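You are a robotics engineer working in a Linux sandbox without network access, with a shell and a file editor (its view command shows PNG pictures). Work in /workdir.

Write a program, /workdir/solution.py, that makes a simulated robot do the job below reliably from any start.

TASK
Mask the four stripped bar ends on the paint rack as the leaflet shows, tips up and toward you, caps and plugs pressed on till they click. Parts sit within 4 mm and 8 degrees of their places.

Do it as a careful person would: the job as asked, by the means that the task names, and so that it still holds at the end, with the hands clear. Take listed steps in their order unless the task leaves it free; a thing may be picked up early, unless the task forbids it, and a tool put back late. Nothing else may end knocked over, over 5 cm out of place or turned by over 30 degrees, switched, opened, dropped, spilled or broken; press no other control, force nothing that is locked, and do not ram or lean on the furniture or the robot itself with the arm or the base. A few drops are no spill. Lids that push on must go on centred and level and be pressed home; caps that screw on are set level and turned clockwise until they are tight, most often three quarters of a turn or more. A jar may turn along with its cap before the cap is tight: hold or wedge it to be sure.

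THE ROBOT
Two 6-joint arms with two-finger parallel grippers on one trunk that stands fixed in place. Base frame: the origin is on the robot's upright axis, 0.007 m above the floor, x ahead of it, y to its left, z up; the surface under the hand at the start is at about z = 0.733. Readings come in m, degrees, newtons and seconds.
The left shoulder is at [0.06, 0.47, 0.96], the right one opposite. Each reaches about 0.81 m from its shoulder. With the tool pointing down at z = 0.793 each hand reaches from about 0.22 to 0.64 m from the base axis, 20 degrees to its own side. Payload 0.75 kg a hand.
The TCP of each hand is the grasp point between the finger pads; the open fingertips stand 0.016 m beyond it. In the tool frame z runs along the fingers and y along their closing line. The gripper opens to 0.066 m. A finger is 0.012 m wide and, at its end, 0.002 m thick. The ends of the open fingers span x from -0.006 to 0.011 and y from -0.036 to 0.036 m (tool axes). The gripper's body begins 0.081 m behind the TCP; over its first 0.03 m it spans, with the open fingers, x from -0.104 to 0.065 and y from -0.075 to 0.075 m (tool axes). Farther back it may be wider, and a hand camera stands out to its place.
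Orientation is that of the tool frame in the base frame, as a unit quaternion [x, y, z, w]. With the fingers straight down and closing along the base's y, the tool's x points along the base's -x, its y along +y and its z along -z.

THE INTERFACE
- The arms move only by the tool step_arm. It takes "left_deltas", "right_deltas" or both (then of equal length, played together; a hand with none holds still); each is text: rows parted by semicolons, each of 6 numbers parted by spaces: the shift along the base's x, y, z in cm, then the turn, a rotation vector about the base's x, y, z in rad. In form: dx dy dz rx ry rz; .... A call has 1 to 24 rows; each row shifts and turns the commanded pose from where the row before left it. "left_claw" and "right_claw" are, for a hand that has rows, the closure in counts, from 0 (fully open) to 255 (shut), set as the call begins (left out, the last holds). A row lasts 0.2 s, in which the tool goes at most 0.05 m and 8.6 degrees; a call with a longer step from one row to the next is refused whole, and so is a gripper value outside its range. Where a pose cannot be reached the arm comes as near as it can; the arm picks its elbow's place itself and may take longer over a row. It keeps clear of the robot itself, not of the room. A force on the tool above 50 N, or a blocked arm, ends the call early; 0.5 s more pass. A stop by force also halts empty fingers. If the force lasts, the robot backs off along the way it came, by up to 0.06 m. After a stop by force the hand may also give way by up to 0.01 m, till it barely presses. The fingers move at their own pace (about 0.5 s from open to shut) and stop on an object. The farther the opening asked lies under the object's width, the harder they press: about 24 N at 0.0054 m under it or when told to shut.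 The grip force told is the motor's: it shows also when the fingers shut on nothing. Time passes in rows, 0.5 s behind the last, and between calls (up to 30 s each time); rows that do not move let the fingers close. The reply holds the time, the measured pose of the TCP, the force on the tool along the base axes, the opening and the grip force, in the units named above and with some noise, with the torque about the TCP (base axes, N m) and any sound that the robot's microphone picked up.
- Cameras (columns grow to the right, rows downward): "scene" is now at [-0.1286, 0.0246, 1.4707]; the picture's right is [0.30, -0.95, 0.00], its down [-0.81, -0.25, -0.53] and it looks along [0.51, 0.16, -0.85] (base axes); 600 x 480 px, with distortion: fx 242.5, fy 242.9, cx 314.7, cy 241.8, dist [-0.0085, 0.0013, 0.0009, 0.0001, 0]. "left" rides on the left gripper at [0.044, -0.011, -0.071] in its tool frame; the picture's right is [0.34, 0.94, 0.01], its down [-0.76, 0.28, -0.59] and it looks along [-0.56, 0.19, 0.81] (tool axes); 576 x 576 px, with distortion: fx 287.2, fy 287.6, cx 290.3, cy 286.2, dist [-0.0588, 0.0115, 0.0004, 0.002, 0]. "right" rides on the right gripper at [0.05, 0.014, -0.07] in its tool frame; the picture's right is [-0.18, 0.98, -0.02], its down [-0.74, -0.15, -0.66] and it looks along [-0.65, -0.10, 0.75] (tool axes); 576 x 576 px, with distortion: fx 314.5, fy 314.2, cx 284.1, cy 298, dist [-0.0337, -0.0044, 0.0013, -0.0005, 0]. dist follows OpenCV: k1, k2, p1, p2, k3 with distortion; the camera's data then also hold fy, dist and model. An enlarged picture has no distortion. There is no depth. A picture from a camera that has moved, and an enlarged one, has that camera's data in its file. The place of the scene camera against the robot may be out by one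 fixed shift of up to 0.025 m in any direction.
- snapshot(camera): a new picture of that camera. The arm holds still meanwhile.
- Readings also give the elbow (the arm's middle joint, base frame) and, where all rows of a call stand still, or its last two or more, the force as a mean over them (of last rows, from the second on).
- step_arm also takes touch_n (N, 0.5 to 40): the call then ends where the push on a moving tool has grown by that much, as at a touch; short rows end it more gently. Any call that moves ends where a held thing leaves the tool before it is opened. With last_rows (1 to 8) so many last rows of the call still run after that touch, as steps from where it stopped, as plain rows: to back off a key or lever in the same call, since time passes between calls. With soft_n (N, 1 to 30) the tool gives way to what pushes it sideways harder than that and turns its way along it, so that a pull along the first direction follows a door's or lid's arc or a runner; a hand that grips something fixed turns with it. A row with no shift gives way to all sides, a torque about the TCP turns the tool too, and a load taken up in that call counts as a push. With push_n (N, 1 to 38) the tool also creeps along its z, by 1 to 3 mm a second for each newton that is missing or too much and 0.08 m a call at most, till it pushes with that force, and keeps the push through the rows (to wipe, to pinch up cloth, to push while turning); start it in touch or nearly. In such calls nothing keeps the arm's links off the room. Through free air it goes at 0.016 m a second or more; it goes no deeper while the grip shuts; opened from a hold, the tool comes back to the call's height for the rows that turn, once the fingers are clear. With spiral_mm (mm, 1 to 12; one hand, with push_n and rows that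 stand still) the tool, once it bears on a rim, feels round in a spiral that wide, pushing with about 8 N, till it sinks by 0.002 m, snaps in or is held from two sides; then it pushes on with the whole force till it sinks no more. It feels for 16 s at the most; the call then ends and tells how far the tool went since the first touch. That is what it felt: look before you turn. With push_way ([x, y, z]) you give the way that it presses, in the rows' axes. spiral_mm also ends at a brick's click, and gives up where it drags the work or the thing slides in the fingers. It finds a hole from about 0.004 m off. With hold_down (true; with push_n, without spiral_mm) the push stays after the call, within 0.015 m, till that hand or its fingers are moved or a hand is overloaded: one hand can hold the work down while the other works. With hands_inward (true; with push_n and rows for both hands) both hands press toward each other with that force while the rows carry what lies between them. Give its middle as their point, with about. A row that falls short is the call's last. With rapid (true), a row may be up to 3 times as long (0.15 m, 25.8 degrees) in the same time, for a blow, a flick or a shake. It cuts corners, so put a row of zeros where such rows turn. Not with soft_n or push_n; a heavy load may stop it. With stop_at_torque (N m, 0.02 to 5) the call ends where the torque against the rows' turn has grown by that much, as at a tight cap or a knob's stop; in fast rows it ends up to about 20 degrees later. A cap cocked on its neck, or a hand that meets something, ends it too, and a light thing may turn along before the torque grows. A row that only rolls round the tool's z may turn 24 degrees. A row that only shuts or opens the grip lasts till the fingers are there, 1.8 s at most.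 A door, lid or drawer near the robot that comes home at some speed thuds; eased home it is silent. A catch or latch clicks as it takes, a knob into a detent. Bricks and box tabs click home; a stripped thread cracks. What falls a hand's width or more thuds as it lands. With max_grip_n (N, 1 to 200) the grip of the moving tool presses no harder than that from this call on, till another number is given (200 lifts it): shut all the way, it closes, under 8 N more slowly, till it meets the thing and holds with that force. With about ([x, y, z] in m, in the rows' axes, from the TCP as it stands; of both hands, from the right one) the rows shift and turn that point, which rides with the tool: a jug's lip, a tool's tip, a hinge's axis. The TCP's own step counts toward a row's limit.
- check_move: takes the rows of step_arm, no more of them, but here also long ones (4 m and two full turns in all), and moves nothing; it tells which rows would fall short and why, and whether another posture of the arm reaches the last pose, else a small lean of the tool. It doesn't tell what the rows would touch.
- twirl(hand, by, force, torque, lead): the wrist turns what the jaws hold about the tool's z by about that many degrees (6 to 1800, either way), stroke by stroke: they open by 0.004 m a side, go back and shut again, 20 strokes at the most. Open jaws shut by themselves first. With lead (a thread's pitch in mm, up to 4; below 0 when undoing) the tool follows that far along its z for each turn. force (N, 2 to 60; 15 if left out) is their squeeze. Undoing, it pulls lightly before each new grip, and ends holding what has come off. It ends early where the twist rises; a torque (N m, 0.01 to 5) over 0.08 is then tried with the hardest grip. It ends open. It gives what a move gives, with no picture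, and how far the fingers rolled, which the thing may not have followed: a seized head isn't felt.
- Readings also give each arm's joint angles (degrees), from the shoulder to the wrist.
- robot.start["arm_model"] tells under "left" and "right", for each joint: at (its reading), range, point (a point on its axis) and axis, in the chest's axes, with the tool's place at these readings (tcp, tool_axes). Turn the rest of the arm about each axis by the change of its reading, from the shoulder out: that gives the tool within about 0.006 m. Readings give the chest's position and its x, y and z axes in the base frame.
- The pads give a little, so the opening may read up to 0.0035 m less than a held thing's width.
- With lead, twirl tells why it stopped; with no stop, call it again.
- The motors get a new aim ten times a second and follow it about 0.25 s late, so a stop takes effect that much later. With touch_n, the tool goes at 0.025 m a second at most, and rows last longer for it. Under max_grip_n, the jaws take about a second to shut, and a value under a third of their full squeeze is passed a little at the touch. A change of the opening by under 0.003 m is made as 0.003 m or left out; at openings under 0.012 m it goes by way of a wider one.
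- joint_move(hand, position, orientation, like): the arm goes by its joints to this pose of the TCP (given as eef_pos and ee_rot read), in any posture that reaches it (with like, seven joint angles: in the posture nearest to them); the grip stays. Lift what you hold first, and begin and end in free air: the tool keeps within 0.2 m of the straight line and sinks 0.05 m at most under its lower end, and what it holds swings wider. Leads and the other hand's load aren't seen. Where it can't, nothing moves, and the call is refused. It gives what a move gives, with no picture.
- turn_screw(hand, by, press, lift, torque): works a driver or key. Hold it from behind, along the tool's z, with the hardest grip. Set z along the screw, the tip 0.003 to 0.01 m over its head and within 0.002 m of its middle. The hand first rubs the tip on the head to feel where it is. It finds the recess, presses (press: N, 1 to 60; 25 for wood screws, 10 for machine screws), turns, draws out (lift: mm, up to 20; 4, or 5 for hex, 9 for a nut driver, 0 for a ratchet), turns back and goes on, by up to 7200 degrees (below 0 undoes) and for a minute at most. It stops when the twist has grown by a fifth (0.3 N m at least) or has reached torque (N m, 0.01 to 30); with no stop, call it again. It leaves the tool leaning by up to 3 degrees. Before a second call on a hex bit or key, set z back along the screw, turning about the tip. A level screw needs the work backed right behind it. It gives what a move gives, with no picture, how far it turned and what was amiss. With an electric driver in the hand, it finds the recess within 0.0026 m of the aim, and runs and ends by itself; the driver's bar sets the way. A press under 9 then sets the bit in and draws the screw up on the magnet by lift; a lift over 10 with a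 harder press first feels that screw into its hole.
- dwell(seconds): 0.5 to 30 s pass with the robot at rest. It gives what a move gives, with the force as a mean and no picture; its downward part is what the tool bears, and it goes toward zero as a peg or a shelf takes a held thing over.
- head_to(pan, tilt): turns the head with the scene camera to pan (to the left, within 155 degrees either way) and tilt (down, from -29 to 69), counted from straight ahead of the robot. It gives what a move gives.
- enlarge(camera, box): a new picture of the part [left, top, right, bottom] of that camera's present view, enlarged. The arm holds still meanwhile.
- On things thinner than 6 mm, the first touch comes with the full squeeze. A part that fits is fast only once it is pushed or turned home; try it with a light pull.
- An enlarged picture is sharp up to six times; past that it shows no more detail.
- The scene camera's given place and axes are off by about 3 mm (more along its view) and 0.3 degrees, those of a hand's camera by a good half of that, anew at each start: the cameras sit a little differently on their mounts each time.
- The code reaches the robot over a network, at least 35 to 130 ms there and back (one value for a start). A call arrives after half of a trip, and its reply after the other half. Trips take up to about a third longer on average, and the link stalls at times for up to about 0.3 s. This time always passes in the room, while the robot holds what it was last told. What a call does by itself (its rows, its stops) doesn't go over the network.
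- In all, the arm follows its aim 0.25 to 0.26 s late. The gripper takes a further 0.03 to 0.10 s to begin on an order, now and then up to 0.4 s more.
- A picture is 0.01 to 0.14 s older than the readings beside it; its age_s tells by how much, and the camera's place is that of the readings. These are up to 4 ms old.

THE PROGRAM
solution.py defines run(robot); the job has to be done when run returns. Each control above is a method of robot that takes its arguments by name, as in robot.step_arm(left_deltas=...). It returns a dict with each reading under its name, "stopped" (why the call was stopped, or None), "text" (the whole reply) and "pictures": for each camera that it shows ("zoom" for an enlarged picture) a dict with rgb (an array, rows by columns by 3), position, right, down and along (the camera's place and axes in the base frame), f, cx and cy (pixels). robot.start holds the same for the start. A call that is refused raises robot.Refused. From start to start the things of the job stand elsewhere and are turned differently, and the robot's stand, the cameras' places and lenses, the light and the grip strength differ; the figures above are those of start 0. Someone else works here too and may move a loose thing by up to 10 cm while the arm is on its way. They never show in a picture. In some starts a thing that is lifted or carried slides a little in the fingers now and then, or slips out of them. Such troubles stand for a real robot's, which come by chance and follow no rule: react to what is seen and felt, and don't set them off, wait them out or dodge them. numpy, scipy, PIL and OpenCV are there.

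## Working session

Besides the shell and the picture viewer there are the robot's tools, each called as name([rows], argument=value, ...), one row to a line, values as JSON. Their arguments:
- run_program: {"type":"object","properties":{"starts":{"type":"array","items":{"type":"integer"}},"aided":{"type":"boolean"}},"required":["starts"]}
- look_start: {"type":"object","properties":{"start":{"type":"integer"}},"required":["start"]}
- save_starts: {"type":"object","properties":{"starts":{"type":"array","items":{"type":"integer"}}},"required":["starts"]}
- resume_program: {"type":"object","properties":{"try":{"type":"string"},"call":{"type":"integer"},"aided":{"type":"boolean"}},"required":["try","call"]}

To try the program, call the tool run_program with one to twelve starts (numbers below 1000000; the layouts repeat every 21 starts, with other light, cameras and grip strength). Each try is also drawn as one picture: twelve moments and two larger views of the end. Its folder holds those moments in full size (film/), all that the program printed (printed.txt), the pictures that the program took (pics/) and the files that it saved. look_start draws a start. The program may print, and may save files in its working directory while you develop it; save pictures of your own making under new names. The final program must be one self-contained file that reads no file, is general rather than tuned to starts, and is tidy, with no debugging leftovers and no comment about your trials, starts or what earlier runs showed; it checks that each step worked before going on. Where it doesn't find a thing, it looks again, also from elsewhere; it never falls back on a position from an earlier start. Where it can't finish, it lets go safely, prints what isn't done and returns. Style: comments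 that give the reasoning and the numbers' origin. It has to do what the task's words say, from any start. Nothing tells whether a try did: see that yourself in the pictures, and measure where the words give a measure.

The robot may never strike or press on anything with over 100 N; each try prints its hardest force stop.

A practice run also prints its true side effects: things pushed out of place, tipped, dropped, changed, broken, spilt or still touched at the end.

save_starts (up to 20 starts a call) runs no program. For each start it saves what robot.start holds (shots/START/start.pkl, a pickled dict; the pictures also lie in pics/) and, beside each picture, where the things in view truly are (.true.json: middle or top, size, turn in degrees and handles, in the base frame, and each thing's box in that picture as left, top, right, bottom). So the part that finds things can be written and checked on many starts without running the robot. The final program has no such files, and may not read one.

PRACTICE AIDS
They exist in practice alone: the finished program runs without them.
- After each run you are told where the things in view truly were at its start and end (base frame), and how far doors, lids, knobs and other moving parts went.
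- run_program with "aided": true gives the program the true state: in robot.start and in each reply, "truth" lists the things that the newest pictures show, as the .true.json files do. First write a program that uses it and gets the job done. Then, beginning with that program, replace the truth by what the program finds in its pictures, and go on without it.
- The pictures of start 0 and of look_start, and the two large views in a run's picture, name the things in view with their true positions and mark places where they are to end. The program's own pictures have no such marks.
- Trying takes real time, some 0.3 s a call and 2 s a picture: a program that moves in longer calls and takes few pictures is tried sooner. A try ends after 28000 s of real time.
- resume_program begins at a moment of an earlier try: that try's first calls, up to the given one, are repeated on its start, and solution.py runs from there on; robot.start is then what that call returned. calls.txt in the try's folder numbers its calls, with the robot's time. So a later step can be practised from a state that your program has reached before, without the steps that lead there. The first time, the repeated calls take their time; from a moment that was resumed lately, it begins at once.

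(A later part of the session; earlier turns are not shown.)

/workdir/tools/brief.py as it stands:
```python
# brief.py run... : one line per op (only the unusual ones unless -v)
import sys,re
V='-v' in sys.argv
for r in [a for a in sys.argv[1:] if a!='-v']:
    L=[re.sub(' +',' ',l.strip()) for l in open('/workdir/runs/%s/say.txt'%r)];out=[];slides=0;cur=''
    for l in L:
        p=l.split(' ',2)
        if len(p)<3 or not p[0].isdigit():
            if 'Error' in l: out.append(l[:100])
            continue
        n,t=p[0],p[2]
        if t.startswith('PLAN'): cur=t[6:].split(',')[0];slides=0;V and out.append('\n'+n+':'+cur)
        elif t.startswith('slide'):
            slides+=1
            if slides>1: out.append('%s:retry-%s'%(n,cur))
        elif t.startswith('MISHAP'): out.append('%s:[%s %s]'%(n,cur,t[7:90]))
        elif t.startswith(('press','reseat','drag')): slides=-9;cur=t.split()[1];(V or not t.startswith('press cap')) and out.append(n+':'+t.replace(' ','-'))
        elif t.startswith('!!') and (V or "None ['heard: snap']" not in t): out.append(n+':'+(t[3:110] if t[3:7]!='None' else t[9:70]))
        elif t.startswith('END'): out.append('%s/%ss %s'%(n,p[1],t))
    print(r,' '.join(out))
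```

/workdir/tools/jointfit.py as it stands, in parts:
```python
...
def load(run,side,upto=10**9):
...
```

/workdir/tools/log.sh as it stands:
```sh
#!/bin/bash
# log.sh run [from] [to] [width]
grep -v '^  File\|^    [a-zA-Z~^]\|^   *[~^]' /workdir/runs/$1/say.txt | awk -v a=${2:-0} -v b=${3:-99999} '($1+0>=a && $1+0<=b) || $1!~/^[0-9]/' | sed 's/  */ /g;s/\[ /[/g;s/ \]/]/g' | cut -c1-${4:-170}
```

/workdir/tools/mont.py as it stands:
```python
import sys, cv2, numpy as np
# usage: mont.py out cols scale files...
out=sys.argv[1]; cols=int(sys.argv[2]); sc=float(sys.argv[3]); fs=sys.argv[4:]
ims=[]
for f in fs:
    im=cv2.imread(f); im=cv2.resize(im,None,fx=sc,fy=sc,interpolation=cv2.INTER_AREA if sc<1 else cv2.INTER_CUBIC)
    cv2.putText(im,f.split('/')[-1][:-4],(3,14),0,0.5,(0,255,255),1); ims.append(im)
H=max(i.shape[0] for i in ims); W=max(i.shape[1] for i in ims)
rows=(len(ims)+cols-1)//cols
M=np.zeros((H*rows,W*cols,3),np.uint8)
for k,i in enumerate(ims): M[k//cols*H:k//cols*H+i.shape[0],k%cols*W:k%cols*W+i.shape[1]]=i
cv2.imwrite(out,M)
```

```bash
cd /workdir && cat src/i_job.py
```

```text
# ---------------------------------------------------------------- the job

# How far under its width the grip is told to close on each kind, in mm. 3 mm gives about 6 N,
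# which leaves the thin cap round; 8 mm gives the full force.
SQUEEZE = {"spindle": 8, "collar": 3.8, "bar": 8, "cap": 3, "plug": 8}
PATIENCE = {"spindle": 4, "collar": 2, "bar": 4, "cap": 2, "plug": 1}  # how often a stall is met with more force


def leaning(side, x, y, z, azimuth=0, lean=0):
    """A tool pose given for the right arm (m, degrees), mirrored for the left one."""
    mirror = -1 if side == "left" else 1
    return frame([x, mirror * y, z], rot(EZ * mirror * azimuth * DEG) @ rot(EY * (180 - lean) * DEG))


def same_spin(kind, pose, like):
    """A part's pose with the spin of `like`, if the part is round."""
    return pose if kind == "bar" else spun(pose, like)


class Job:
    def __init__(self, robot):
        self.robot = robot
        self.world = World(robot.start)
        self.arms = {side: Arm(robot, self.world, side) for side in SIDES}
        self.clutter = None

    # ---- getting about

    def travel(self, arm, tool, opening=None):
        """Take a hand, with what it holds, over everything to a pose in free air."""
        world, goal = self.world, arm.joints_for(tool, 0)
        if self.clutter is None:  # nothing is known yet, but the hands start well over the table
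            return arm.follow(eased([arm.q] + joint_line(arm.q, goal))[1:])
        hand = [finger_points(arm.opening), finger_points(opening or arm.opening)]
        hand += [world.skin(thing.shape, inverse(arm.tool) @ world.pose(thing))[::7]
                 for thing in world.known() if thing.hand == arm.side]
        room = Room(world, self.clutter)
        arm.follow(route(room, arm.side, arm.q, goal, np.vstack(hand + [body_points(world, arm.side)])), opening=opening)

    def park(self, *sides):
        """Over its own shoulder's line a hand is out of the scene camera's view and the other's way."""
        for side in sides:
            tool = leaning(side, .3, -.45, self.world.table + .31)
            if np.linalg.norm(self.arms[side].tool[:3, 3] - tool[:3, 3]) > .04:
                self.travel(self.arms[side], tool)

    # ---- looking

    def overview(self):
        """The whole work area from the scene camera, put together from six enlarged parts."""
        self.park(*SIDES)
        corners = np.array([(x, y, self.world.table) for x in (.2, .84) for y in (-.56, .56)])
        pixels = self.wide.project(apply(inverse(self.wide.told), corners))
        low, high = np.maximum(pixels.min(0), 0), np.minimum(pixels.max(0), self.wide.size)
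        tile = self.wide.size * ((high - low) / (2.85, 1.9) / self.wide.size).max()
        boxes = [np.r_[u, v, u + tile[0], v + tile[1]] for v in (low[1], high[1] - tile[1])
                 for u in np.linspace(low[0], high[0] - tile[0], 3)]
        picture = Picture("scene", stitched([
            self.robot.enlarge(camera="scene", box=[int(edge) for edge in box])["pictures"]["zoom"] for box in boxes]))
        self.world.prepare(picture)
        return picture

    def get_to_know(self):
        world = self.world
        self.park(*SIDES)
        self.robot.head_to(pan=0, tilt=50)
        self.wide = Picture("scene", self.robot.snapshot(camera="scene")["pictures"]["scene"])
        picture = self.overview()
        find_upright(world, picture)
        self.clutter = Clutter(world, picture)
        for arm in self.arms.values():
            self.calibrate(arm)
        self.clutter = Clutter(world, picture)

    def viewpoints(self, side):
        """Tool poses in free air from which a hand's camera looks over the table."""
        room = Room(self.world, self.clutter)
        grid = product((.28, .36, .44, .52), (-.42, -.3, -.18, -.06, .06), self.world.table + np.array([.17, .25]),
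                       (-60, 10, 80, 140), (0, 22))
        tools = [leaning(side, *entry) for entry in grid]
        return [tool for tool in tools
                if posture_cost(arm_joints(side, tool)) < 1.5 and room.hand_cost(side, tool, WIDEST, -.03 * EZ) < .1]

    def calibrate(self, arm):
        """Learn an arm's joint offsets from the four views that tell the most."""
        world, useful = self.world, 0
        views = [(tool, world.preview(arm.side, arm_joints(arm.side, tool))) for tool in self.viewpoints(arm.side)]
        for _ in range(10):
            # A bearing is good to about 2 mrad.
            gains = [np.linalg.slogdet(np.eye(len(H)) + H @ world.P @ H.T / .002 ** 2)[1] * (len(H) >= 8) for _, H in views]
            self.travel(arm, views.pop(np.argmax(gains))[0])
            useful += len(world.observe(arm.picture(), world.known(), at_least=3)) >= 3
            if useful == 4:
                return self.park(arm.side)
        raise Mishap("the %s hand's camera doesn't show the parts" % arm.side)

    def look(self, arm, *bodies, but=()):
        """Look closely at some (kind, pose) and learn from what shows; returns the picture and the sightings."""
        picture = arm.picture(np.vstack([self.world.skin(SHAPES[kind], pose)[::10] for kind, pose in bodies]))
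        return picture, self.world.observe(picture, [thing for thing in self.world.known() if thing not in but])

    def look_at_held(self, arm, thing, *bodies, but=()):
        """See how a part sits in the fingers, where it may have slid or swung."""
        world = self.world
        held = inverse(arm.tool) @ world.pose(thing)
        to_origin = lever(held[:3, 3] - PAD)
        world.loosen(thing.slot, to_origin @ spread([.6, .1, .6], [.4, 1.2, .4]) @ to_origin.T)
        picture, seen = self.look(arm, (thing.kind, world.pose(thing)), *bodies, but=[thing, *but])
        poses = [arm.tool @ frame(PAD + EZ * slid * MM, rot(EY * swing * DEG)) @ frame(-PAD) @ held
                 for slid in (-4, 0, 4) for swing in range(-28, 29, 4)]
        near = world.match(picture, [thing]).get(thing)
        wide = world.sight(picture, thing, poses, 8 * MM)
        if wide and (not near or wide.merit > 1.2 * near.merit):
            world.put_in_hand(thing, arm.side, inverse(arm.tool) @ world.from_picture(picture, wide.pose), spread(3, 4))
            near = wide
        if not near or not world.absorb(picture, {thing: near}):
            raise Mishap("the %s doesn't show in the hand" % thing.kind)
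        return picture

    def inspect(self, arm, thing):
        """Look whether a part that was left on its seat is all the way on."""
        world, kind, number = self.world, thing.kind, thing.seat
        bar = world.mounted("bar", number) if kind == "plug" else None
        world.jostle(number)
        seat, travel = spun(world.seat(kind, number), world.pose(thing)), TRAVEL[kind] * world.scale * MM
        picture, _ = self.look(arm, (kind, seat), (kind, seat @ frame(EZ * travel)), but=[thing, bar])
        if bar:
            self.find_swung(picture, bar, 15 * DEG)
        seat = spun(world.seat(kind, number), seat)
        poses = [seat @ frame(EZ * proud, rot(EZ * yaw * DEG))
                 for proud in steps(0, travel, 3 * MM) for yaw in ((-4, 0, 4) if kind == "bar" else (0,))]
        sighting = world.sight(picture, thing, poses, 2 * MM)
        if sighting:
            world.put_on_seat(thing, number, (inverse(seat) @ world.from_picture(picture, sighting.pose))[2, 3])
        if not sighting or not world.absorb(picture, {thing: sighting}):
            thing.known = False
            raise Mishap("the %s doesn't show on its seat" % kind)
        thing.home = world.proud(thing) < 2.5 * MM

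    def find_swung(self, picture, bar, most):
        """Find a mounted bar end that may have swung by up to that angle; returns whether it shows."""
        world, pivot = self.world, self.world.seat("bar", bar.seat)
        local = inverse(pivot) @ world.pose(bar)
        poses = [pivot @ frame(R=rot(EZ * yaw)) @ local for yaw in steps(-most, most, 2.5 * DEG)]
        sighting = world.sight(picture, bar, poses, 4 * MM)
        if not sighting or sighting.quality < .45:
            return False
        world.swing(bar.seat, heading((inverse(pivot) @ world.from_picture(picture, sighting.pose))[:3, 0]) - world.skew(bar))
        world.jostle(bar.seat)
        found = bool(world.absorb(picture, {bar: sighting}))
        world.prepare(picture)
        return found

    def take_stock(self):
        """Look over the whole table for what has moved or gone missing."""
        world = self.world
        picture = self.overview()
        for bar in world.known("bar"):
            if bar.seat is not None and not self.find_swung(picture, bar, 10 * DEG):
                self.find_swung(picture, bar, np.pi)
        seen = world.observe(picture, world.known())
        for thing in world.known():
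            if thing is not world.rack and thing.seat is None and thing not in seen and world.in_view(picture, thing):
                thing.known = False
        world.prepare(picture)
        find_upright(world, picture)
        if any(world.missing(kind) for kind in ORDER):
            raise RuntimeError("missing")

    # ---- handling

    def approach(self, arm, thing, carry, opening, way=None):
        """Hover over a part and look at it; returns the exact tool pose for the carry and the way back from it."""
        world, tool = self.world, carry.start @ inverse(carry.held)
        way = way_up(tool) if way is None else way
        self.park(*(side for side in SIDES if side != arm.side))
        self.travel(arm, shifted(tool, way), opening)
        world.loosen(thing.slot, spread([.7, .7, 0], [0, 0, .5]))
        if thing not in self.look(arm, (thing.kind, carry.start))[1] and thing.seat is None:
            thing.known = False
            raise Mishap("the %s isn't where it was" % thing.kind)
        return same_spin(thing.kind, world.pose(thing), carry.start) @ inverse(carry.held), way

    def descend(self, arm, tool, way):
        if arm.correction(shifted(tool, way), PAD, unit(way), 3 * MM, .02)[0] > 1:
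            arm.line(shifted(tool, .8 * way))
        arm.line(shifted(tool, unit(way) * MM), 8 * MM)
        arm.settle(tool, across=1 * MM, along=1 * MM)

    def grips(self, arm, kind):
        """Whether the opening is that of a held part; the pads give by up to 3.5 mm."""
        width = WIDTH[kind] * self.world.scale * MM
        return max(width - 4.5 * MM, width - (SQUEEZE[kind] - .7) * MM, .7 * MM) < arm.opening < width + 2 * MM

    def let_go(self, arm, kind, way):
        arm.relax()
        arm.grip(WIDTH[kind] * self.world.scale * MM + 2 * PLAY)
        arm.line(shifted(arm.tool, way))

    def pick(self, arm, thing, carry):
        world, kind = self.world, thing.kind
        width = WIDTH[kind] * world.scale * MM
        tool, way = self.approach(arm, thing, carry, width + 2 * PLAY)
        self.descend(arm, tool, way)
        arm.grip(width - SQUEEZE[kind] * MM)
        if not self.grips(arm, kind):
            self.let_go(arm, kind, way)
            raise Mishap("the fingers missed the %s" % kind)
        held = inverse(arm.tool) @ tool @ carry.held
        turn = rot(EY * twist_between(carry.held, held)[4])
        slid = (apply(held @ inverse(carry.held), PAD) - PAD) * [1, 0, 1]
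        held = frame(PAD + slid, turn) @ frame(-PAD) @ carry.held
        to_origin = lever(held[:3, 3] - PAD)
        world.put_in_hand(thing, arm.side, held, to_origin @ spread([.5, .4, .5], [1, 1.5, 1]) @ to_origin.T)
        arm.line(shifted(arm.tool, way))
        self.look_at_held(arm, thing)

    def aim(self, arm, thing, pose):
        """The tool pose that puts the held part at this pose, and the part's origin in the tool."""
        now = self.world.pose(thing)
        held = inverse(arm.tool) @ now
        return same_spin(thing.kind, pose, now) @ inverse(held), held[:3, 3]

    def bring(self, arm, thing, carry, way):
        """Carry the held part to that far short of the carry's end."""
        held = same_spin(thing.kind, inverse(arm.tool) @ self.world.pose(thing), carry.held)
        self.travel(arm, shifted(carry.end @ inverse(held), way))

    def set_down(self, arm, thing, carry):
        world, kind = self.world, thing.kind
        self.bring(arm, thing, carry, EZ * 20 * MM)
        with suppress(Mishap):  # even a part that doesn't show is safest on the table
            self.look_at_held(arm, thing)
        tool, point = self.aim(arm, thing, carry.end)
        arm.line(shifted(tool, EZ * 3 * MM), 8 * MM)
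        arm.settle(shifted(tool, EZ * 3 * MM), point, across=3 * MM, along=2 * MM)
        arm.line(tool, strain=STILL)
        pose = world.pose(thing)
        world.put_on_table(thing, frame(np.r_[pose[:2, 3], carry.end[2, 3]], carry.end[:3, :3]), 2)
        self.let_go(arm, kind, way_up(tool))

    def line_up(self, arm, thing, number):
        """Hold a part 2 mm before its seat, by pictures that show both.

        Returns the tool's pose with the part home, the part's origin in the tool, and the seat's axis.
        """
        world, kind = self.world, thing.kind
        travel = TRAVEL[kind] * world.scale * MM
        bars = [world.mounted("bar", number)] if kind == "plug" else []
        for gap, across in ((8 * MM, 2 * MM), (2 * MM, .9 * MM)):
            picture = self.look_at_held(arm, thing, (kind, world.seat(kind, number) @ frame(EZ * travel / 3)), but=bars)
            if not all(self.find_swung(picture, bar, 8 * DEG) for bar in bars):
                raise Mishap("a bar end's mouth doesn't show where it was")
            seat = world.seat(kind, number)
            axis, (home, point) = seat[:3, 2], self.aim(arm, thing, seat)
            goal = shifted(home, axis * (travel + gap))
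            if not np.isfinite(posture_cost(arm.joints_for(home, arm.q[3]), spare=0)):
                raise Mishap("the %s has turned too far in the fingers" % kind)
            if gap > 5 * MM:
                arm.line(goal, 6 * MM)
            arm.settle(goal, point, axis, across, gap / 4 + 1.3 * MM)
        return home, point, axis

    def slide(self, arm, home, point, axis, travel, end, patience):
        """Edge a part along its seat till it is `end` short of home; returns whether it has entered.

        Steps are short till it is past the chamfers. Each time it stalls it is wiggled, under 1.5 N more.
        """
        stalls, before, step = 0, np.inf, 0
        while True:
            left = (apply(arm.tool, point) - apply(home, point)) @ axis
            entered = left < travel - min(5 * MM, .6 * (travel - end))
            stalled = before - left < .25 * step
            stalls += stalled
            if left < end + .9 * MM or stalls > patience + entered:
                return entered
            before, step = left, min(left - end, 7 * MM if entered else 3.5 * MM)
            q = arm.correction(shifted(home, axis * (left - step)), point, axis, (1.2 if entered else .6) * MM, .7 * MM)[1]
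            arm.follow(arm.wiggle(q, point) if stalled else [q], strain=arm.pushing(-axis * 1.5 * stalls, point))

    def push_in(self, arm, home, point, axis):
        """Push a held plug till it clicks: gently, and flatter than its axis, or the bar end prises its cap off."""
        direction = -unit(axis * [1, 1, .6])
        arm.bear_on(arm.correction(home, point, axis, MM, MM)[1], direction, point, (1.5, 3, 4.5, 6, 8, 10, 12, 15))

    def mount(self, arm, thing, carry, number):
        world, kind = self.world, thing.kind
        way, travel = way_off(world, kind, carry.end), TRAVEL[kind] * world.scale * MM
        self.bring(arm, thing, carry, way)
        world.at_pin = number
        for _ in range(5):
            home, point, axis = self.line_up(arm, thing, number)
            snaps = world.snaps[number]
            if self.slide(arm, home, point, axis, travel, let_go_at(world, kind), PATIENCE[kind]):
                break
            arm.relax()
            arm.line(shifted(home, way))
            world.jostle(number)
        else:
            raise Mishap("the %s doesn't go on" % kind)
        if kind == "plug" and world.snaps[number] == snaps:
            self.push_in(arm, home, point, axis)
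        world.put_on_seat(thing, number)
        self.let_go(arm, kind, way - axis * let_go_at(world, kind))
        self.inspect(arm, thing)

    def get_at(self, thing, planner, way, without):
        """Hover over a mounted part; returns the arm, its exact tool pose at the part, and the way back."""
        world = self.world
        carry = planner.carry(planner.stations(Room(world, self.clutter, without), world.pose(thing), way))
        if not carry.side:
            raise Mishap("no hand can get at a mounted %s" % thing.kind)
        arm, world.at_pin = self.arms[carry.side], thing.seat
        return arm, *self.approach(arm, thing, carry, planner.ways.opening, way)

    def press(self, thing):
        """Press a cap or collar down with the fingertips. A grip would squash it."""
        world, kind, tip = self.world, thing.kind, TIP_CORNERS[1]
        axis = world.seat(kind, thing.seat)[:3, 2]
        arm, tool, way = self.get_at(thing, Planner(world, kind, presses(kind, world.scale)), axis * .025,
                                     [thing, world.mounted("spindle", thing.seat)])
        arm.line(shifted(tool, axis * 3 * MM), 8 * MM)
        arm.settle(shifted(tool, axis * 2.5 * MM), tip, axis, 1.5 * MM, 2 * MM)
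        stroke = np.clip(world.proud(thing), MM, 12 * MM)
        goal = shifted(tool, -axis * stroke)
        self.slide(arm, goal, tip, axis, stroke, MM, 3 if kind == "collar" else 0)
        if kind == "cap" and world.clicks_owed(thing.seat) > 0:
            arm.bear_on(arm.correction(goal, tip, axis, MM, MM)[1], -axis, tip, range(3, 34, 3))
        arm.relax()
        arm.line(shifted(tool, way))
        self.inspect(arm, thing)

    def reseat(self, thing):
        """Take a mounted spindle, bar end or plug again and guide it home, a bar end square to the rack."""
        world, kind, number = self.world, thing.kind, thing.seat
        axis = world.seat(kind, number)[:3, 2]
        arm, tool, way = self.get_at(thing, self.schedule.planners[kind], axis * .03 if kind == "plug" else None, [thing])
        pose = world.pose(thing)
        self.descend(arm, tool, way)
        arm.grip((WIDTH[kind] * world.scale - (3 if kind == "bar" else SQUEEZE[kind])) * MM)
        home = (spun(pose, world.seat(kind, number)) if kind == "bar" else pose) @ inverse(pose) @ tool
        for _ in range(2 * (kind == "bar")):
            arm.line(home, 4 * MM, strain=STILL)
            world.swing(number, -world.skew(thing))
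        if not thing.home:
            home = shifted(home, -axis * world.proud(thing))
            self.slide(arm, home, PAD, axis, world.proud(thing), 0, PATIENCE[kind])
        if kind == "plug":
            self.push_in(arm, home, PAD, axis)
        self.let_go(arm, kind, way)
        self.inspect(arm, thing)

    # ---- the whole

    def next_carry(self, kind):
        return self.schedule.next_carry(kind)

    def needs_press(self, thing):
        """Whether a part is on its seat but not home. A cap that has popped may need it anew."""
        world, number = self.world, thing.seat
        if number is None or thing.kind not in CLICKING or not thing.home:
            return number is not None and not thing.home
        suspect = thing.kind == "plug" or world.pops[number] or not world.mounted("plug", number)
        return suspect and world.clicks_owed(number) > 0 and self.tries[thing, world.pops[number]] < 2

    def next_step(self):
        """Do the first thing that is still to be done; False if there is none."""
        world = self.world
        for kind in ORDER:
            for thing in world.known(kind):
                askew = kind == "bar" and thing.seat is not None and abs(world.skew(thing)) > 6 * DEG
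                if (askew or self.needs_press(thing)) and self.mend(thing):
                    return True
            if world.open_seats(kind):
                thing, carry, number = self.next_carry(kind)
                arm = self.arms[carry.side]
                self.pick(arm, thing, carry)
                if number is None:
                    self.set_down(arm, thing, carry)
                else:
                    self.mount(arm, thing, carry, number)
                return True
        self.take_stock()
        # One degree is 2 mm at the plug.
        return any(abs(world.skew(bar)) > DEG and self.mend(bar) for bar in world.known("bar"))

    def mend(self, thing):
        """Have another go at a mounted part; False if it has had enough of them."""
        if self.tries[thing] >= 6:
            return False
        self.tries.update([thing, (thing, self.world.pops[thing.seat])])
        (self.press if thing.kind in ("cap", "collar") else self.reseat)(thing)
        return True

    def recover(self):
        """Set down whatever is still held, and find out how things stand."""
        world = self.world
        for arm in self.arms.values():
            arm.relax()
            thing = world.held(arm.side)
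            if thing and self.grips(arm, thing.kind):
                ways = self.schedule.planners[thing.kind].ways
                ways = Ways((inverse(arm.tool) @ world.pose(thing))[None], np.zeros(1), ways.opening)
                carry = Planner(world, thing.kind, ways, [arm.side]).to_table(
                    self.schedule.room(done=ORDER), upright_poses(thing.kind))
                self.set_down(arm, thing, carry)
            elif thing:
                thing.known = False
        self.take_stock()

    def fresh(self):
        self.schedule = Schedule(self.world, self.clutter)
        self.tries = Counter()

    def run(self):
        self.get_to_know()
        self.fresh()
        for attempt in range(8):
            try:
                if attempt:
                    self.recover()
                while self.next_step():
                    pass
                return
            except Mishap as mishap:
                print("Trying again:", mishap)


def run(robot):
    cv2.setNumThreads(1)
    Job(robot).run()
```

```bash
cd /workdir && python tools/brief.py 020_start0 020_start1 020_start2 020_start4 020_start5 020_start6 020_start7 020_start8 | cut -c1-900; ls runs | tail -30; df -h . | tail -1
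```

```text
020_start0 162:[collar3 the collar doesn't show on its seat] raise RuntimeError("missing") RuntimeError: missing 169/264.6s END cpu 14 real 320
020_start1 330:reseat-bar0 403:[bar1 the bar doesn't show on its seat] 413:[bar1 the bar isn't where it was] raise RuntimeError("missing") RuntimeError: missing 421/701.6s END cpu 32 real 861
020_start2 72:retry-spindle2 192:press-collar2 275:[collar1 the collar doesn't show on its seat] 283:[collar1 there is no way to carry a collar to its place] 289:[collar1 there is no way to carry a collar to its place] 295:[collar1 there is no way to carry a collar to its place] 301:[collar1 there is no way to carry a collar to its place] 307:[collar1 there is no way to carry a collar to its place] 313:[collar1 there is no way to carry a collar to its place] 319:[collar1 there is no way to carry a collar to its place] 319/460.1s END cpu 31 real 594
020_start4 245:press-collar3 365:[bar0 the bar doesn't show on its seat] 376:[cap2 the cap isn't where it was] 444:[bar1 there is no way to carry a bar to its place] 451:[bar1 there is no way to carry a bar to its place] 457:[bar1 there is no way to carry a bar to its place] 463:[bar1 there is no way to carry a bar to its place] 469:[bar1 there is no way to carry a bar to its place] 475:[bar1 there is no way to carry a bar to its place] 475/763.8s END cpu 97 real 1018
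020_start5 167:press-collar1 198:press-collar3 229:press-collar2 571:'heard: pop'] 577:[plug1 the plug doesn't show on its seat] raise RuntimeError("missing") RuntimeError: missing 584/868.8s END cpu 44 real 1113
020_start6 166:[collar0 the collar doesn't show on its seat] raise RuntimeError("missing") RuntimeError: missing 173/295.2s END cpu 14 real 354
020_start7 173:press-collar1 252:press-collar0 572:retry-cap0 602:[plug1 a bar end's mouth doesn't show where it was] 616:reseat-bar3 626:reseat-bar1 658:'heard: pop'] 686:'heard: pop'] 720:'heard: pop'] 758:'heard: pop'] 776:reseat-bar2 797:reseat-bar3 813:reseat-bar2 837:reseat-bar1 860/1402.6s END cpu 58 real 1654
020_start8 81:[spindle2 the spindle doesn't show on its seat] 176:[spindle2 the spindle isn't where it was] 187:[spindle2 the spindle isn't where it was] 198:[spindle2 the spindle isn't where it was] 209:[spindle2 the spindle isn't where it was] 220:[spindle2 the spindle isn't where it was] 231:[spindle2 the spindle isn't where it was] 241:[spindle2 the spindle isn't where it was] 241/428.5s END cpu 36 real 505
010_start3
010_start4
011_start3
012_start3
013_start3
014_start3
015_start3
018_start10
018_start11
018_start12
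018_start13
018_start14
018_start15
018_start16
018_start17
018_start18
018_start19
019_start12
019_start3
020_start0
020_start1
020_start2
020_start4
020_start5
020_start6
020_start7
020_start8
mock0
mock12
mock3
/dev/vda        252G  3.1G   79G   4% /
```

```bash
cd /workdir && tools/log.sh 020_start0 140 163 200; echo; tools/log.sh 020_start8 62 82 200; ls runs/020_start0 | head -50 | tr '\n' ' '
```

```text
 140 226.2 grip 32.0 F [-17.3 10.5 2.6] w 32.0/0.0
 141 228.6 line [0.5573 0.1526 0.857] [-0.3 -0.3 -1.6] [-0.2 -0.4 -0.5] F [-0.5 0.5 -7.8] w 32.0/0.0
 142 228.6 see left rack2:98/0 spindle0:78/2 spindle3:73/0 wob [-0.1 0.3 -0.4] [0.1 0. -0.]
 142 228.6 sight spindle1 q 0.82 [-0.6 0.1 1.1] [-0.1 -0. 0.]
 142 228.6 inspect spindle1 proud 0.8 home True owed 0 skew []
 142 228.6 PLAN (collar3,carry(left 1.0 pitch 0 from [0.421 0.223 0.736] to [0.546 0.216 0.827]),2) cpu 0.5
 142 228.6 pick left collar3 carry(left 1.0 pitch 0 from [0.421 0.223 0.736] to [0.546 0.216 0.827])
 143 232.7 travel left [0.416 0.209 0.8] [-0.1 -1. 3.3] [0.2 0.1 0.2] q [-36. 31. 97. 0. 52. -1.] cpu 0.0
 144 232.7 see left collar3:85/0 wob [-0.1 -0. -0.2] [0. -0. -0.]
 145 235.5 line [0.416 0.2098 0.756] [0.1 1.9 -2.] [-0.1 -0.2 0.5] F [2.6 -3. 5.7] w 15.8/0.1
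 147 237.8 settle 2 [-0. 0.2 -0.3] [0.3 0.1 -0.1] q [-36. 37. 98. 0. 46. -0.]
 148 239.5 grip 2.5 F [-5. 2.8 3.8] w 5.9/13.7
 149 241.9 line [0.4161 0.2097 0.7997] [0.1 -0.2 -0.8] [0. -0.1 0.] F [0.6 -0.6 -8.9] w 5.9/13.8
 150 241.9 see left wob [-0.1 -0. -0.2] [0. -0. -0.]
 150 241.9 sight collar3 q 0.84 [0.7 -0.1 -0.] [0.1 -0.3 0.]
 150 241.9 held collar3 [2.9 13.5 18.8] [-0.1 -0.2 0.2] w 5.9
 150 241.9 mount left collar3 carry(left 1.0 pitch 0 from [0.421 0.223 0.736] to [0.546 0.216 0.827]) 2
 151 245.9 travel left [0.537 0.205 0.908] [0.4 -0. 0.7] [-0.1 -0.2 0.5] q [-29. 43. 53. -0. 84. 23.] cpu 0.0
 152 245.9 see left spindle2:78/0 rack2:98/0 spindle3:71/0 spindle1:77/0 wob [0.1 0.4 -0.] [0. -0. 0.]
 152 245.9 sight collar3 q 0.85 [-0. 0. -0.1] [0.2 0. 0.]
 152 245.9 held collar3 [3. 13.5 18.9] [-0.2 -0.3 0.2] w 5.9
 153 249.3 line [0.5372 0.2049 0.8549] [-0.6 1.5 -1.3] [0.4 0.3 -0.3] F [4.2 -2.8 3.4] w 5.9/13.5
 153 249.3 settle 0 [-0.6 1.5 -1.3] [0.4 0.3 -0.3] q [-29. 46. 58. 0. 77. 23.]
 154 249.3 see left spindle2:85/1 spindle3:57/0 wob [-0. 0.3 0.] [0. -0. 0.]
 154 249.3 sight collar3 q 0.85 [0. -0. -0.1] [-0. -0. -0.]
 154 249.3 held collar3 [3. 13.5 19.] [-0.2 -0.3 0.2] w 5.9
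 155 250.7 settle 1 [-0.5 0.4 0.2] [0.2 0.5 0.] q [-29. 46. 58. -0. 77. 23.]
 158 255.1 slide 45.1/2.6 41.2/1.1* 39.7/1.4*
 160 257.4 grip 16.3 F [-17.7 9.4 0.4] w 15.8/0.1
 161 259.4 line [0.5395 0.2034 0.8658] [1.6 -1.3 1.6] [-0. -0.5 -0.] F [-2.2 0.1 -8.3] w 15.8/0.1
 162 259.4 see left rack2:88/0 spindle2:72/0 spindle1:80/1 spindle3:38/0 wob [-0. 0.2 -0.] [0. -0. -0.]
 162 259.4 sight collar3 None None
 162 259.4 MISHAP the collar doesn't show on its seat
 162 259.4 recover
 162 259.4 take_stock
 162 259.4 overview
 163 264.6 travel left [0.3 0.45 1.046] [-0.8 0.3 1.3] [0. 0.1 -0.6] q [-5. -22. 115. -0. 88. -4.] cpu 0.0
RuntimeError: missing


 62 140.8 see left cap2:86/0 bar2:56/6 bar3:75/5 rack2:78/2 collar2:72/3 wob [-0.5 0. -0.1] [-0.1 0.1 -0.1]
 62 140.8 sight spindle2 None None
 62 140.8 held spindle2 [35.4 -0. 46.4] [0. -0.1 -0.] w 20.7
 63 142.9 line [0.5735 0.0241 0.8475] [-0.5 0.5 -2.2] [0.4 0.1 0.1] F [-11.9 11.4 3.6] w 20.7/32.9
 63 142.9 settle 0 [-0.5 0.5 -2.2] [0.4 0.1 0.1] q [-39. 51. 58. -15. 32. 23.]
 64 142.9 see left cap2:90/1 bar2:68/11 bar3:73/4 rack2:78/1 wob [-0.4 -0.1 0.2] [-0.2 0.1 -0.]
 64 142.9 sight spindle2 None None
 64 142.9 held spindle2 [35.5 -0.1 46.4] [0. 0.1 -0.] w 20.7
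 70 150.7 settle 6 [-0.6 -0.5 0.1] [0.4 0.6 0.] q [-39. 52. 58. -15. 32. 23.]
 77 160.2 slide 27.0/1.4 26.7/1.2 22.6/1.0* 18.6/1.6* 10.4/1.3* 2.3/1.3* 0.8/1.3*
 79 162.5 grip 32.0 F [-9.3 7. 3.2] w 31.7/0.1
 80 164.9 line [0.5731 0.0252 0.8592] [0.4 -1.6 0.3] [0.1 -0.1 -0.3] F [5. -4.1 -8.1] w 31.7/0.0
 81 164.9 see left rack2:83/2 bar2:66/12 bar3:73/5 cap2:88/0 wob [-0.5 -0. 0.] [-0.1 0.1 -0.]
 81 164.9 sight spindle2 None None
 81 164.9 MISHAP the spindle doesn't show on its seat
 81 164.9 recover
 81 164.9 take_stock
 81 164.9 overview
 82 170.6 travel left [0.3 0.45 1.047] [-0. -0.8 3.5] [-0.1 -0.3 -0.1] q [-5. -23. 114. 0. 88. -5.] cpu 0.0
calls.txt clutter.png film film.png log.pkl o0012.jpg o0015.jpg o0018.jpg o0021.jpg o0024.jpg o0027.jpg o0030.jpg o0033.jpg o0036.jpg o0040.jpg o0042.jpg o0044.jpg o0059.jpg o0061.jpg o0070.jpg o0072.jpg o0074.jpg o0090.jpg o0092.jpg o0096.jpg o0098.jpg o0101.jpg o0116.jpg o0118.jpg o0126.jpg o0128.jpg o0130.jpg o0142.jpg o0144.jpg o0150.jpg o0152.jpg o0154.jpg o0162.jpg o0169.jpg pics printed.txt s0034.pkl s0059.pkl s0090.pkl s0116.pkl s0142.pkl s0169.pkl say.txt solution.py 
```

```bash
cd /workdir && python tools/mont.py tmp/m.jpg 4 0.5 runs/020_start0/o0162.jpg runs/020_start2/o0275.jpg runs/020_start6/o0166.jpg runs/020_start8/o0081.jpg runs/020_start1/o0403.jpg runs/020_start4/o0365.jpg runs/020_start5/o0577.jpg runs/020_start7/o0602.jpg
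```

```text
(no output)
```

View /workdir/tmp/m.jpg

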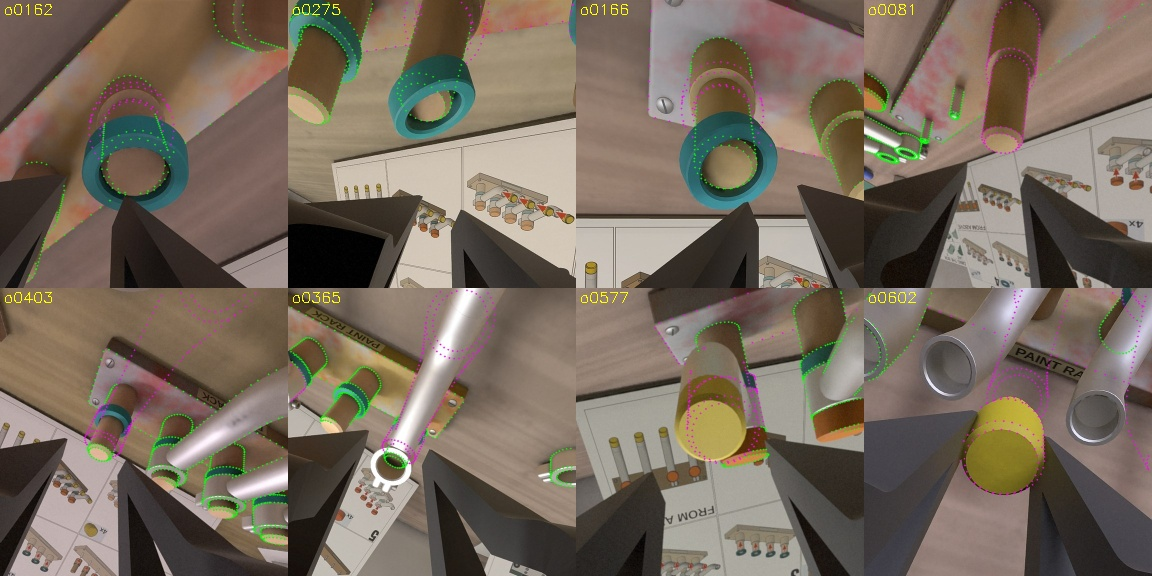

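```bash
cd /workdir && tools/log.sh 020_start1 375 404 210; echo; tools/log.sh 020_start4 338 377 210
```

```text
 375 637.6 grip 12.7 F [-1.4 2.8 -1.] w 19.2/32.8
 376 640.0 line [0.3327 -0.09 0.8097] [0.4 -1.3 0.4] [-0.2 0.2 -0.1] F [2.1 -4.1 -8.7] w 19.2/33.4
 377 640.0 see left cap0:68/3 wob [0.1 -0. 0.] [0. -0.1 -0.]
 377 640.0 sight bar1 q 0.60 [-0. -0.1 0.3] [0.3 0.3 0.1]
 377 640.0 held bar1 [-30.2 1.6 47.2] [0.2 -0.3 -0.2] w 19.2
 377 640.0 mount left bar1 carry(left 1.7 pitch 32 from [0.35 -0.139 0.742] to [0.57 0.022 0.795]) 0
 378 644.6 travel left [0.519 0.019 0.868] [1. -0.5 3.3] [0.1 -0.4 0.1] q [-51. 50. 52. 27. 56. -69.] cpu 0.1
 379 644.6 see left bar0:73/11 spindle2:82/2 spindle1:81/0 collar3:80/2 bar2:68/9 collar0:67/1 wob [-0. 0.1 0.2] [-0. 0. -0.]
 379 644.6 sight bar1 q 0.63 [0.7 -0.1 -0.5] [0.2 -0.4 0.1]
 379 644.6 held bar1 [-29.6 1.6 47.2] [0.2 0.1 -0.2] w 19.2
 380 647.1 line [0.5198 0.0194 0.8585] [-0.6 0.5 0.7] [0.1 0.1 0.1] F [4. -5.2 5.1] w 19.2/32.7
 380 647.1 settle 0 [-0.6 0.5 0.7] [0.1 0.1 0.1] q [-51. 51. 54. 28. 54. -71.]
 381 647.1 see left bar0:78/6 bar2:77/9 collar0:87/1 collar3:85/2 spindle2:78/0 spindle1:78/1 wob [0. 0.2 0.2] [-0.1 0.1 -0.]
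 381 647.1 sight bar1 q 0.61 [0.1 -0.1 -0.] [-0. -0.1 0.1]
 381 647.1 held bar1 [-29.5 1.7 47.1] [0.2 0.1 -0.2] w 19.2
 386 653.7 settle 5 [-1.2 -0.1 -0.7] [0.4 0. -0.1] q [-51. 52. 54. 28. 53. -71.]
 399 673.7 slide 35.6/3.6 32.3/1.7* 32.0/3.2* 29.9/2.1* 30.0/2.1* 21.8/3.9* 15.3/2.3* 14.8/2.6* 12.3/2.6* 9.8/2.8* 8.4/3.1* 2.5/1.4* -0.8/1.9*
 401 676.5 grip 30.7 F [-2.7 2.4 0.7] w 30.4/0.1
 402 678.9 line [0.5181 0.018 0.8675] [1.8 -2. 4.] [-0.6 -0.6 -0.2] F [-2.8 3.3 -8.9] w 30.4/0.2
 403 678.9 see left bar3:86/5 bar0:74/3 spindle0:89/0 spindle1:84/0 rack2:96/3 collar0:79/1 spindle3:78/1 bar2:81/6 spindle2:82/2 collar3:77/4 collar1:78/6 wob [-0.1 0.4 0.4] [-0.1 0.1 -0.1]
 403 678.9 sight bar1 None None
 403 678.9 MISHAP the bar doesn't show on its seat
 403 678.9 recover
 403 678.9 take_stock
 403 678.9 overview
 404 684.6 travel left [0.3 0.45 1.052] [2.9 1.1 4.3] [0.1 -0.6 0.4] q [-5. -22. 113. 0. 88. -5.] cpu 0.0
RuntimeError: missing


 338 556.5 see left bar1:71/4 spindle1:84/0 collar0:82/0 spindle2:88/1 bar2:78/7 collar1:86/6 wob [0. 0.3 0.2] [0.1 0. 0.1]
 338 556.5 sight bar0 q 0.54 [-0.7 -0.2 -0.4] [-0.8 0.1 -0.]
 338 556.5 held bar0 [-39.5 3.6 55.1] [-0.3 -0.1 0.2] w 20.1
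 339 559.1 line [0.5387 -0.0383 0.8635] [-3. 0.8 -7.7] [0.3 0.4 -0.4] F [13.9 -15.5 -3.7] w 20.1/28.5
 342 562.8 settle 3 [0.1 -0.7 -0.3] [0.2 0. 0.] q [-49. 59. 37. 11. 49. -48.]
 343 562.8 see left collar0:83/1 spindle1:79/0 bar1:70/4 bar2:71/5 spindle2:87/0 collar1:77/6 wob [-0.2 0.2 -0.4] [0.1 0.1 0.1]
 343 562.8 sight bar0 q 0.44 [-0.1 -0.2 -0.2] [1.5 0.2 0.6]
 343 562.8 held bar0 [-39.9 3.5 54.9] [-0.3 -0.4 0.3] w 20.1
 348 569.5 settle 5 [-0. -0.9 -1.1] [-0.2 -0. 0.] q [-49. 60. 38. 11. 48. -48.]
 361 589.0 slide 31.6/0.6 28.5/0.8 20.5/2.2 18.7/1.7 18.5/2.0 13.2/4.0* 13.2/4.1* 11.0/5.9* 10.6/5.9* 9.8/5.3* 8.0/5.2* 6.2/5.4* -1.9/4.0*
 363 592.1 grip 31.5 F [10.9 -11.9 2.] w 31.5/0.0
 364 594.7 line [0.5359 -0.038 0.8712] [-1.3 0. 1.3] [0.2 0.7 0.] F [5.4 -7.2 -6.5] w 31.5/0.1
 365 594.7 see left collar1:78/3 collar0:82/0 spindle1:80/0 rack2:96/2 bar1:71/4 spindle2:84/18 collar3:80/1 spindle3:44/9 wob [-0. 0.1 0.2] [0.1 0. 0.1] | spindle3 moved [-1.2 0.4 -0.7] [0.3 3.4 1.5]
 365 594.7 sight bar0 None None
 365 594.7 MISHAP the bar doesn't show on its seat
 365 594.7 recover
 365 594.7 take_stock
 365 594.7 overview
 367 601.3 travel left [0.3 0.45 1.052] [2.2 3.1 3.8] [-0.2 -0.6 -0.1] q [-4. -22. 113. -0. 88. -4.] cpu 0.0
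 373 601.3 sight bar2 q 0.83 [0.2 -0.4 0.1] [-0.2 0.4 0.1]
 373 601.3 sight bar3 q 0.79 [0.7 0.3 0.4] [-0.1 -0. -0.2]
 373 601.3 see scene cap0:86/1 holder3:99/0 cap3:86/1 cap2:85/1 cap1:86/1 collar0:90/1 plug1:79/1 plug2:81/1 plug0:84/1 plug3:79/1 bar2:82/0 spindle1:84/0 bar3:79/0 bar1:73/1 spindle2:72/0 rack2:92/2 spindle0:7
 373 601.3 PLAN (cap2,carry(right 3.2 pitch -24 from [0.472 -0.117 0.742] to [0.45 -0.42 0.742]),None) cpu 8.6
 373 601.3 pick right cap2 carry(right 3.2 pitch -24 from [0.472 -0.117 0.742] to [0.45 -0.42 0.742])
 375 620.8 travel right [0.468 -0.111 0.806] [-0.4 -0. -1.9] [-0.2 0.2 0.4] q [50. 53. 57. -24. 77. -69.] cpu 0.1
 376 620.8 see right MISS cap2 wob [0. -0. -0.] [0. 0. 0.]
 376 620.8 MISHAP the cap isn't where it was
 376 620.8 recover
 376 620.8 take_stock
 376 620.8 overview
```

```bash
cd /workdir && cat > tools/calls.py <<'E'
# calls.py run from to : raw readings
import sys,pickle,numpy as np
np.set_printoptions(suppress=True,linewidth=200)
L=pickle.load(open('/workdir/runs/%s/log.pkl'%sys.argv[1],'rb'))
off=int(sys.argv[4]) if len(sys.argv)>4 else 0
for i,(n,k,r) in enumerate(L,1+off):
    if int(sys.argv[2])<=i<=int(sys.argv[3]):
        if n!='step_arm': print(i,n,k.get('camera',''),r.get('heard',''));continue
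        s='left' if 'left_deltas' in k else 'right'
        print(i,s[0],'%.1f'%r['clock'],(np.array(r[s+'_eef_pos'])*1e3).round(1),'F',r[s+'_ft_force'],'T',r[s+'_ft_torque'],'w %.1f/%.1f'%(r[s+'_grip_width']*1e3,r[s+'_gripper_force']),r.get('heard') or '',r['stopped'] or '')
E
python tools/calls.py 020_start1 384 403; python tools/calls.py 020_start4 347 365; python tools/mont.py tmp/m.jpg 3 0.7 runs/020_start1/o0381.jpg runs/020_start4/o0343.jpg runs/020_start4/o0365.jpg
```

```text
384 l 651.3 [518.9  24.1 849.3] F [-3.0, 3.1, 0.7] T [-0.2, -0.18, -0.18] w 19.2/33.2  
385 l 652.5 [518.6  24.8 849.1] F [-3.2, 3.7, -7.6] T [-0.32, -0.03, -0.16] w 19.2/32.5  
386 l 653.7 [519.5  24.2 851.1] F [-2.9, 4.4, -7.2] T [-0.1, 0.03, -0.02] w 19.2/32.6  
387 l 654.9 [522.2  21.3 853. ] F [3.2, -5.8, 5.2] T [0.21, 0.2, 0.12] w 19.2/33.4  
388 l 657.0 [522.5  24.4 850.7] F [-2.0, 1.4, 1.8] T [-0.26, 0.02, -0.1] w 19.2/33.0  
389 l 658.2 [523.7  24.9 849.9] F [-3.7, 5.4, 4.4] T [-0.08, -0.01, 0.01] w 19.2/33.2  
390 l 660.2 [522.8  25.2 848.4] F [1.7, -2.5, 3.4] T [-0.32, -0.24, -0.12] w 19.2/33.1  
391 l 661.5 [522.6  24.8 848.2] F [2.4, -0.8, 5.3] T [-0.11, -0.05, -0.04] w 19.2/33.0  
392 l 663.5 [517.4  25.4 840.8] F [-9.9, 12.8, 2.5] T [-0.34, -0.21, -0.23] w 19.2/32.7  
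393 l 664.7 [518.7  23.  833.6] F [-7.7, 8.2, 8.1] T [0.15, 0.1, 0.1] w 19.2/32.8  
394 l 665.9 [519.8  21.7 832.9] F [-2.0, -1.3, 9.8] T [0.15, 0.06, 0.25] w 19.2/33.2  
395 l 668.0 [518.7  22.4 830.3] F [-4.0, 2.7, 8.5] T [-0.39, -0.28, -0.26] w 19.2/33.3  
396 l 669.2 [519.   22.1 827.7] F [3.8, -8.4, 9.0] T [0.19, 0.0, 0.11] w 19.2/33.0  
397 l 670.4 [518.9  22.  826.2] F [-2.4, -0.8, 9.6] T [0.01, -0.07, -0.03] w 19.2/33.1  
398 l 672.4 [519.2  24.5 820.4] F [-9.2, 9.7, 7.1] T [-0.39, -0.36, -0.47] w 19.2/33.1  
399 l 673.7 [519.7  24.  817.5] F [16.3, -20.9, 5.1] T [0.33, -0.22, -0.14] w 19.2/33.4  
400 l 674.9 [519.5  23.1 817.4] F [-7.2, 7.1, 1.0] T [0.08, -0.13, -0.06] w 19.2/32.8  
401 l 676.5 [519.   22.8 817.1] F [-2.7, 2.4, 0.7] T [0.22, 0.03, 0.06] w 30.4/0.1  
402 l 678.9 [520.8  20.8 870.6] F [-2.8, 3.3, -8.9] T [-0.22, -0.19, -0.13] w 30.4/0.2  
403 enlarge left 
347 l 568.3 [541.  -36.1 856.4] F [-2.3, 1.7, -7.7] T [-0.23, -0.17, -0.04] w 20.1/28.8  
348 l 569.5 [540.8 -37.9 856.7] F [13.1, -14.1, -4.6] T [0.11, 0.08, 0.05] w 20.1/29.1  
349 l 570.7 [540.4 -37.4 854.6] F [19.2, -22.2, -2.3] T [0.24, 0.32, 0.07] w 20.1/28.4  
350 l 571.9 [540.1 -37.  851.4] F [21.3, -24.9, -1.2] T [0.26, 0.22, 0.09] w 20.1/28.2  
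351 l 573.1 [538.8 -36.4 843.5] F [0.2, -1.7, 3.6] T [0.28, 0.29, 0.04] w 20.1/28.5  
352 l 574.4 [539.3 -37.2 841.1] F [-11.1, 10.5, 6.5] T [0.36, 0.26, 0.12] w 20.1/28.2  
353 l 575.5 [539.5 -37.6 841. ] F [-2.7, -0.1, 8.0] T [0.55, 0.26, 0.26] w 20.1/29.0  
354 l 577.5 [537.2 -37.7 835.9] F [7.6, -12.7, 8.6] T [0.31, 0.22, 0.07] w 20.1/28.5  
355 l 578.7 [537.2 -37.8 835.7] F [-10.1, 6.9, 8.6] T [0.48, 0.13, 0.12] w 20.1/28.6  
356 l 580.7 [536.7 -39.4 833.6] F [8.0, -13.1, 10.9] T [-0.11, -0.12, 0.06] w 20.1/28.2  
357 l 581.9 [536.6 -39.2 832.9] F [8.1, -14.4, 11.5] T [0.3, 0.24, 0.09] w 20.1/27.9  
358 l 583.9 [536.7 -39.2 833. ] F [-18.5, 17.5, 8.7] T [-0.27, -0.43, -0.17] w 20.1/28.8  
359 l 585.9 [536.6 -38.7 831.3] F [-5.6, 3.7, 9.9] T [-0.48, -0.4, -0.29] w 20.1/28.3  
360 l 587.0 [536.3 -38.4 829. ] F [11.5, -15.4, 11.8] T [0.18, 0.03, -0.15] w 20.1/29.3  
361 l 589.0 [537.3 -34.7 821. ] F [-2.6, 2.9, 7.3] T [-0.44, -0.62, -0.54] w 20.9/28.8  
362 l 590.3 [537.5 -35.2 820.5] F [14.7, -16.9, 0.8] T [0.33, 0.0, -0.11] w 20.9/29.0  
363 l 592.1 [538.3 -36.1 820.8] F [10.9, -11.9, 2.0] T [0.27, 0.34, 0.05] w 31.5/0.0  
364 l 594.7 [536.8 -36.9 872.9] F [5.4, -7.2, -6.5] T [0.16, 0.03, 0.01] w 31.5/0.1  
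365 enlarge left 
```

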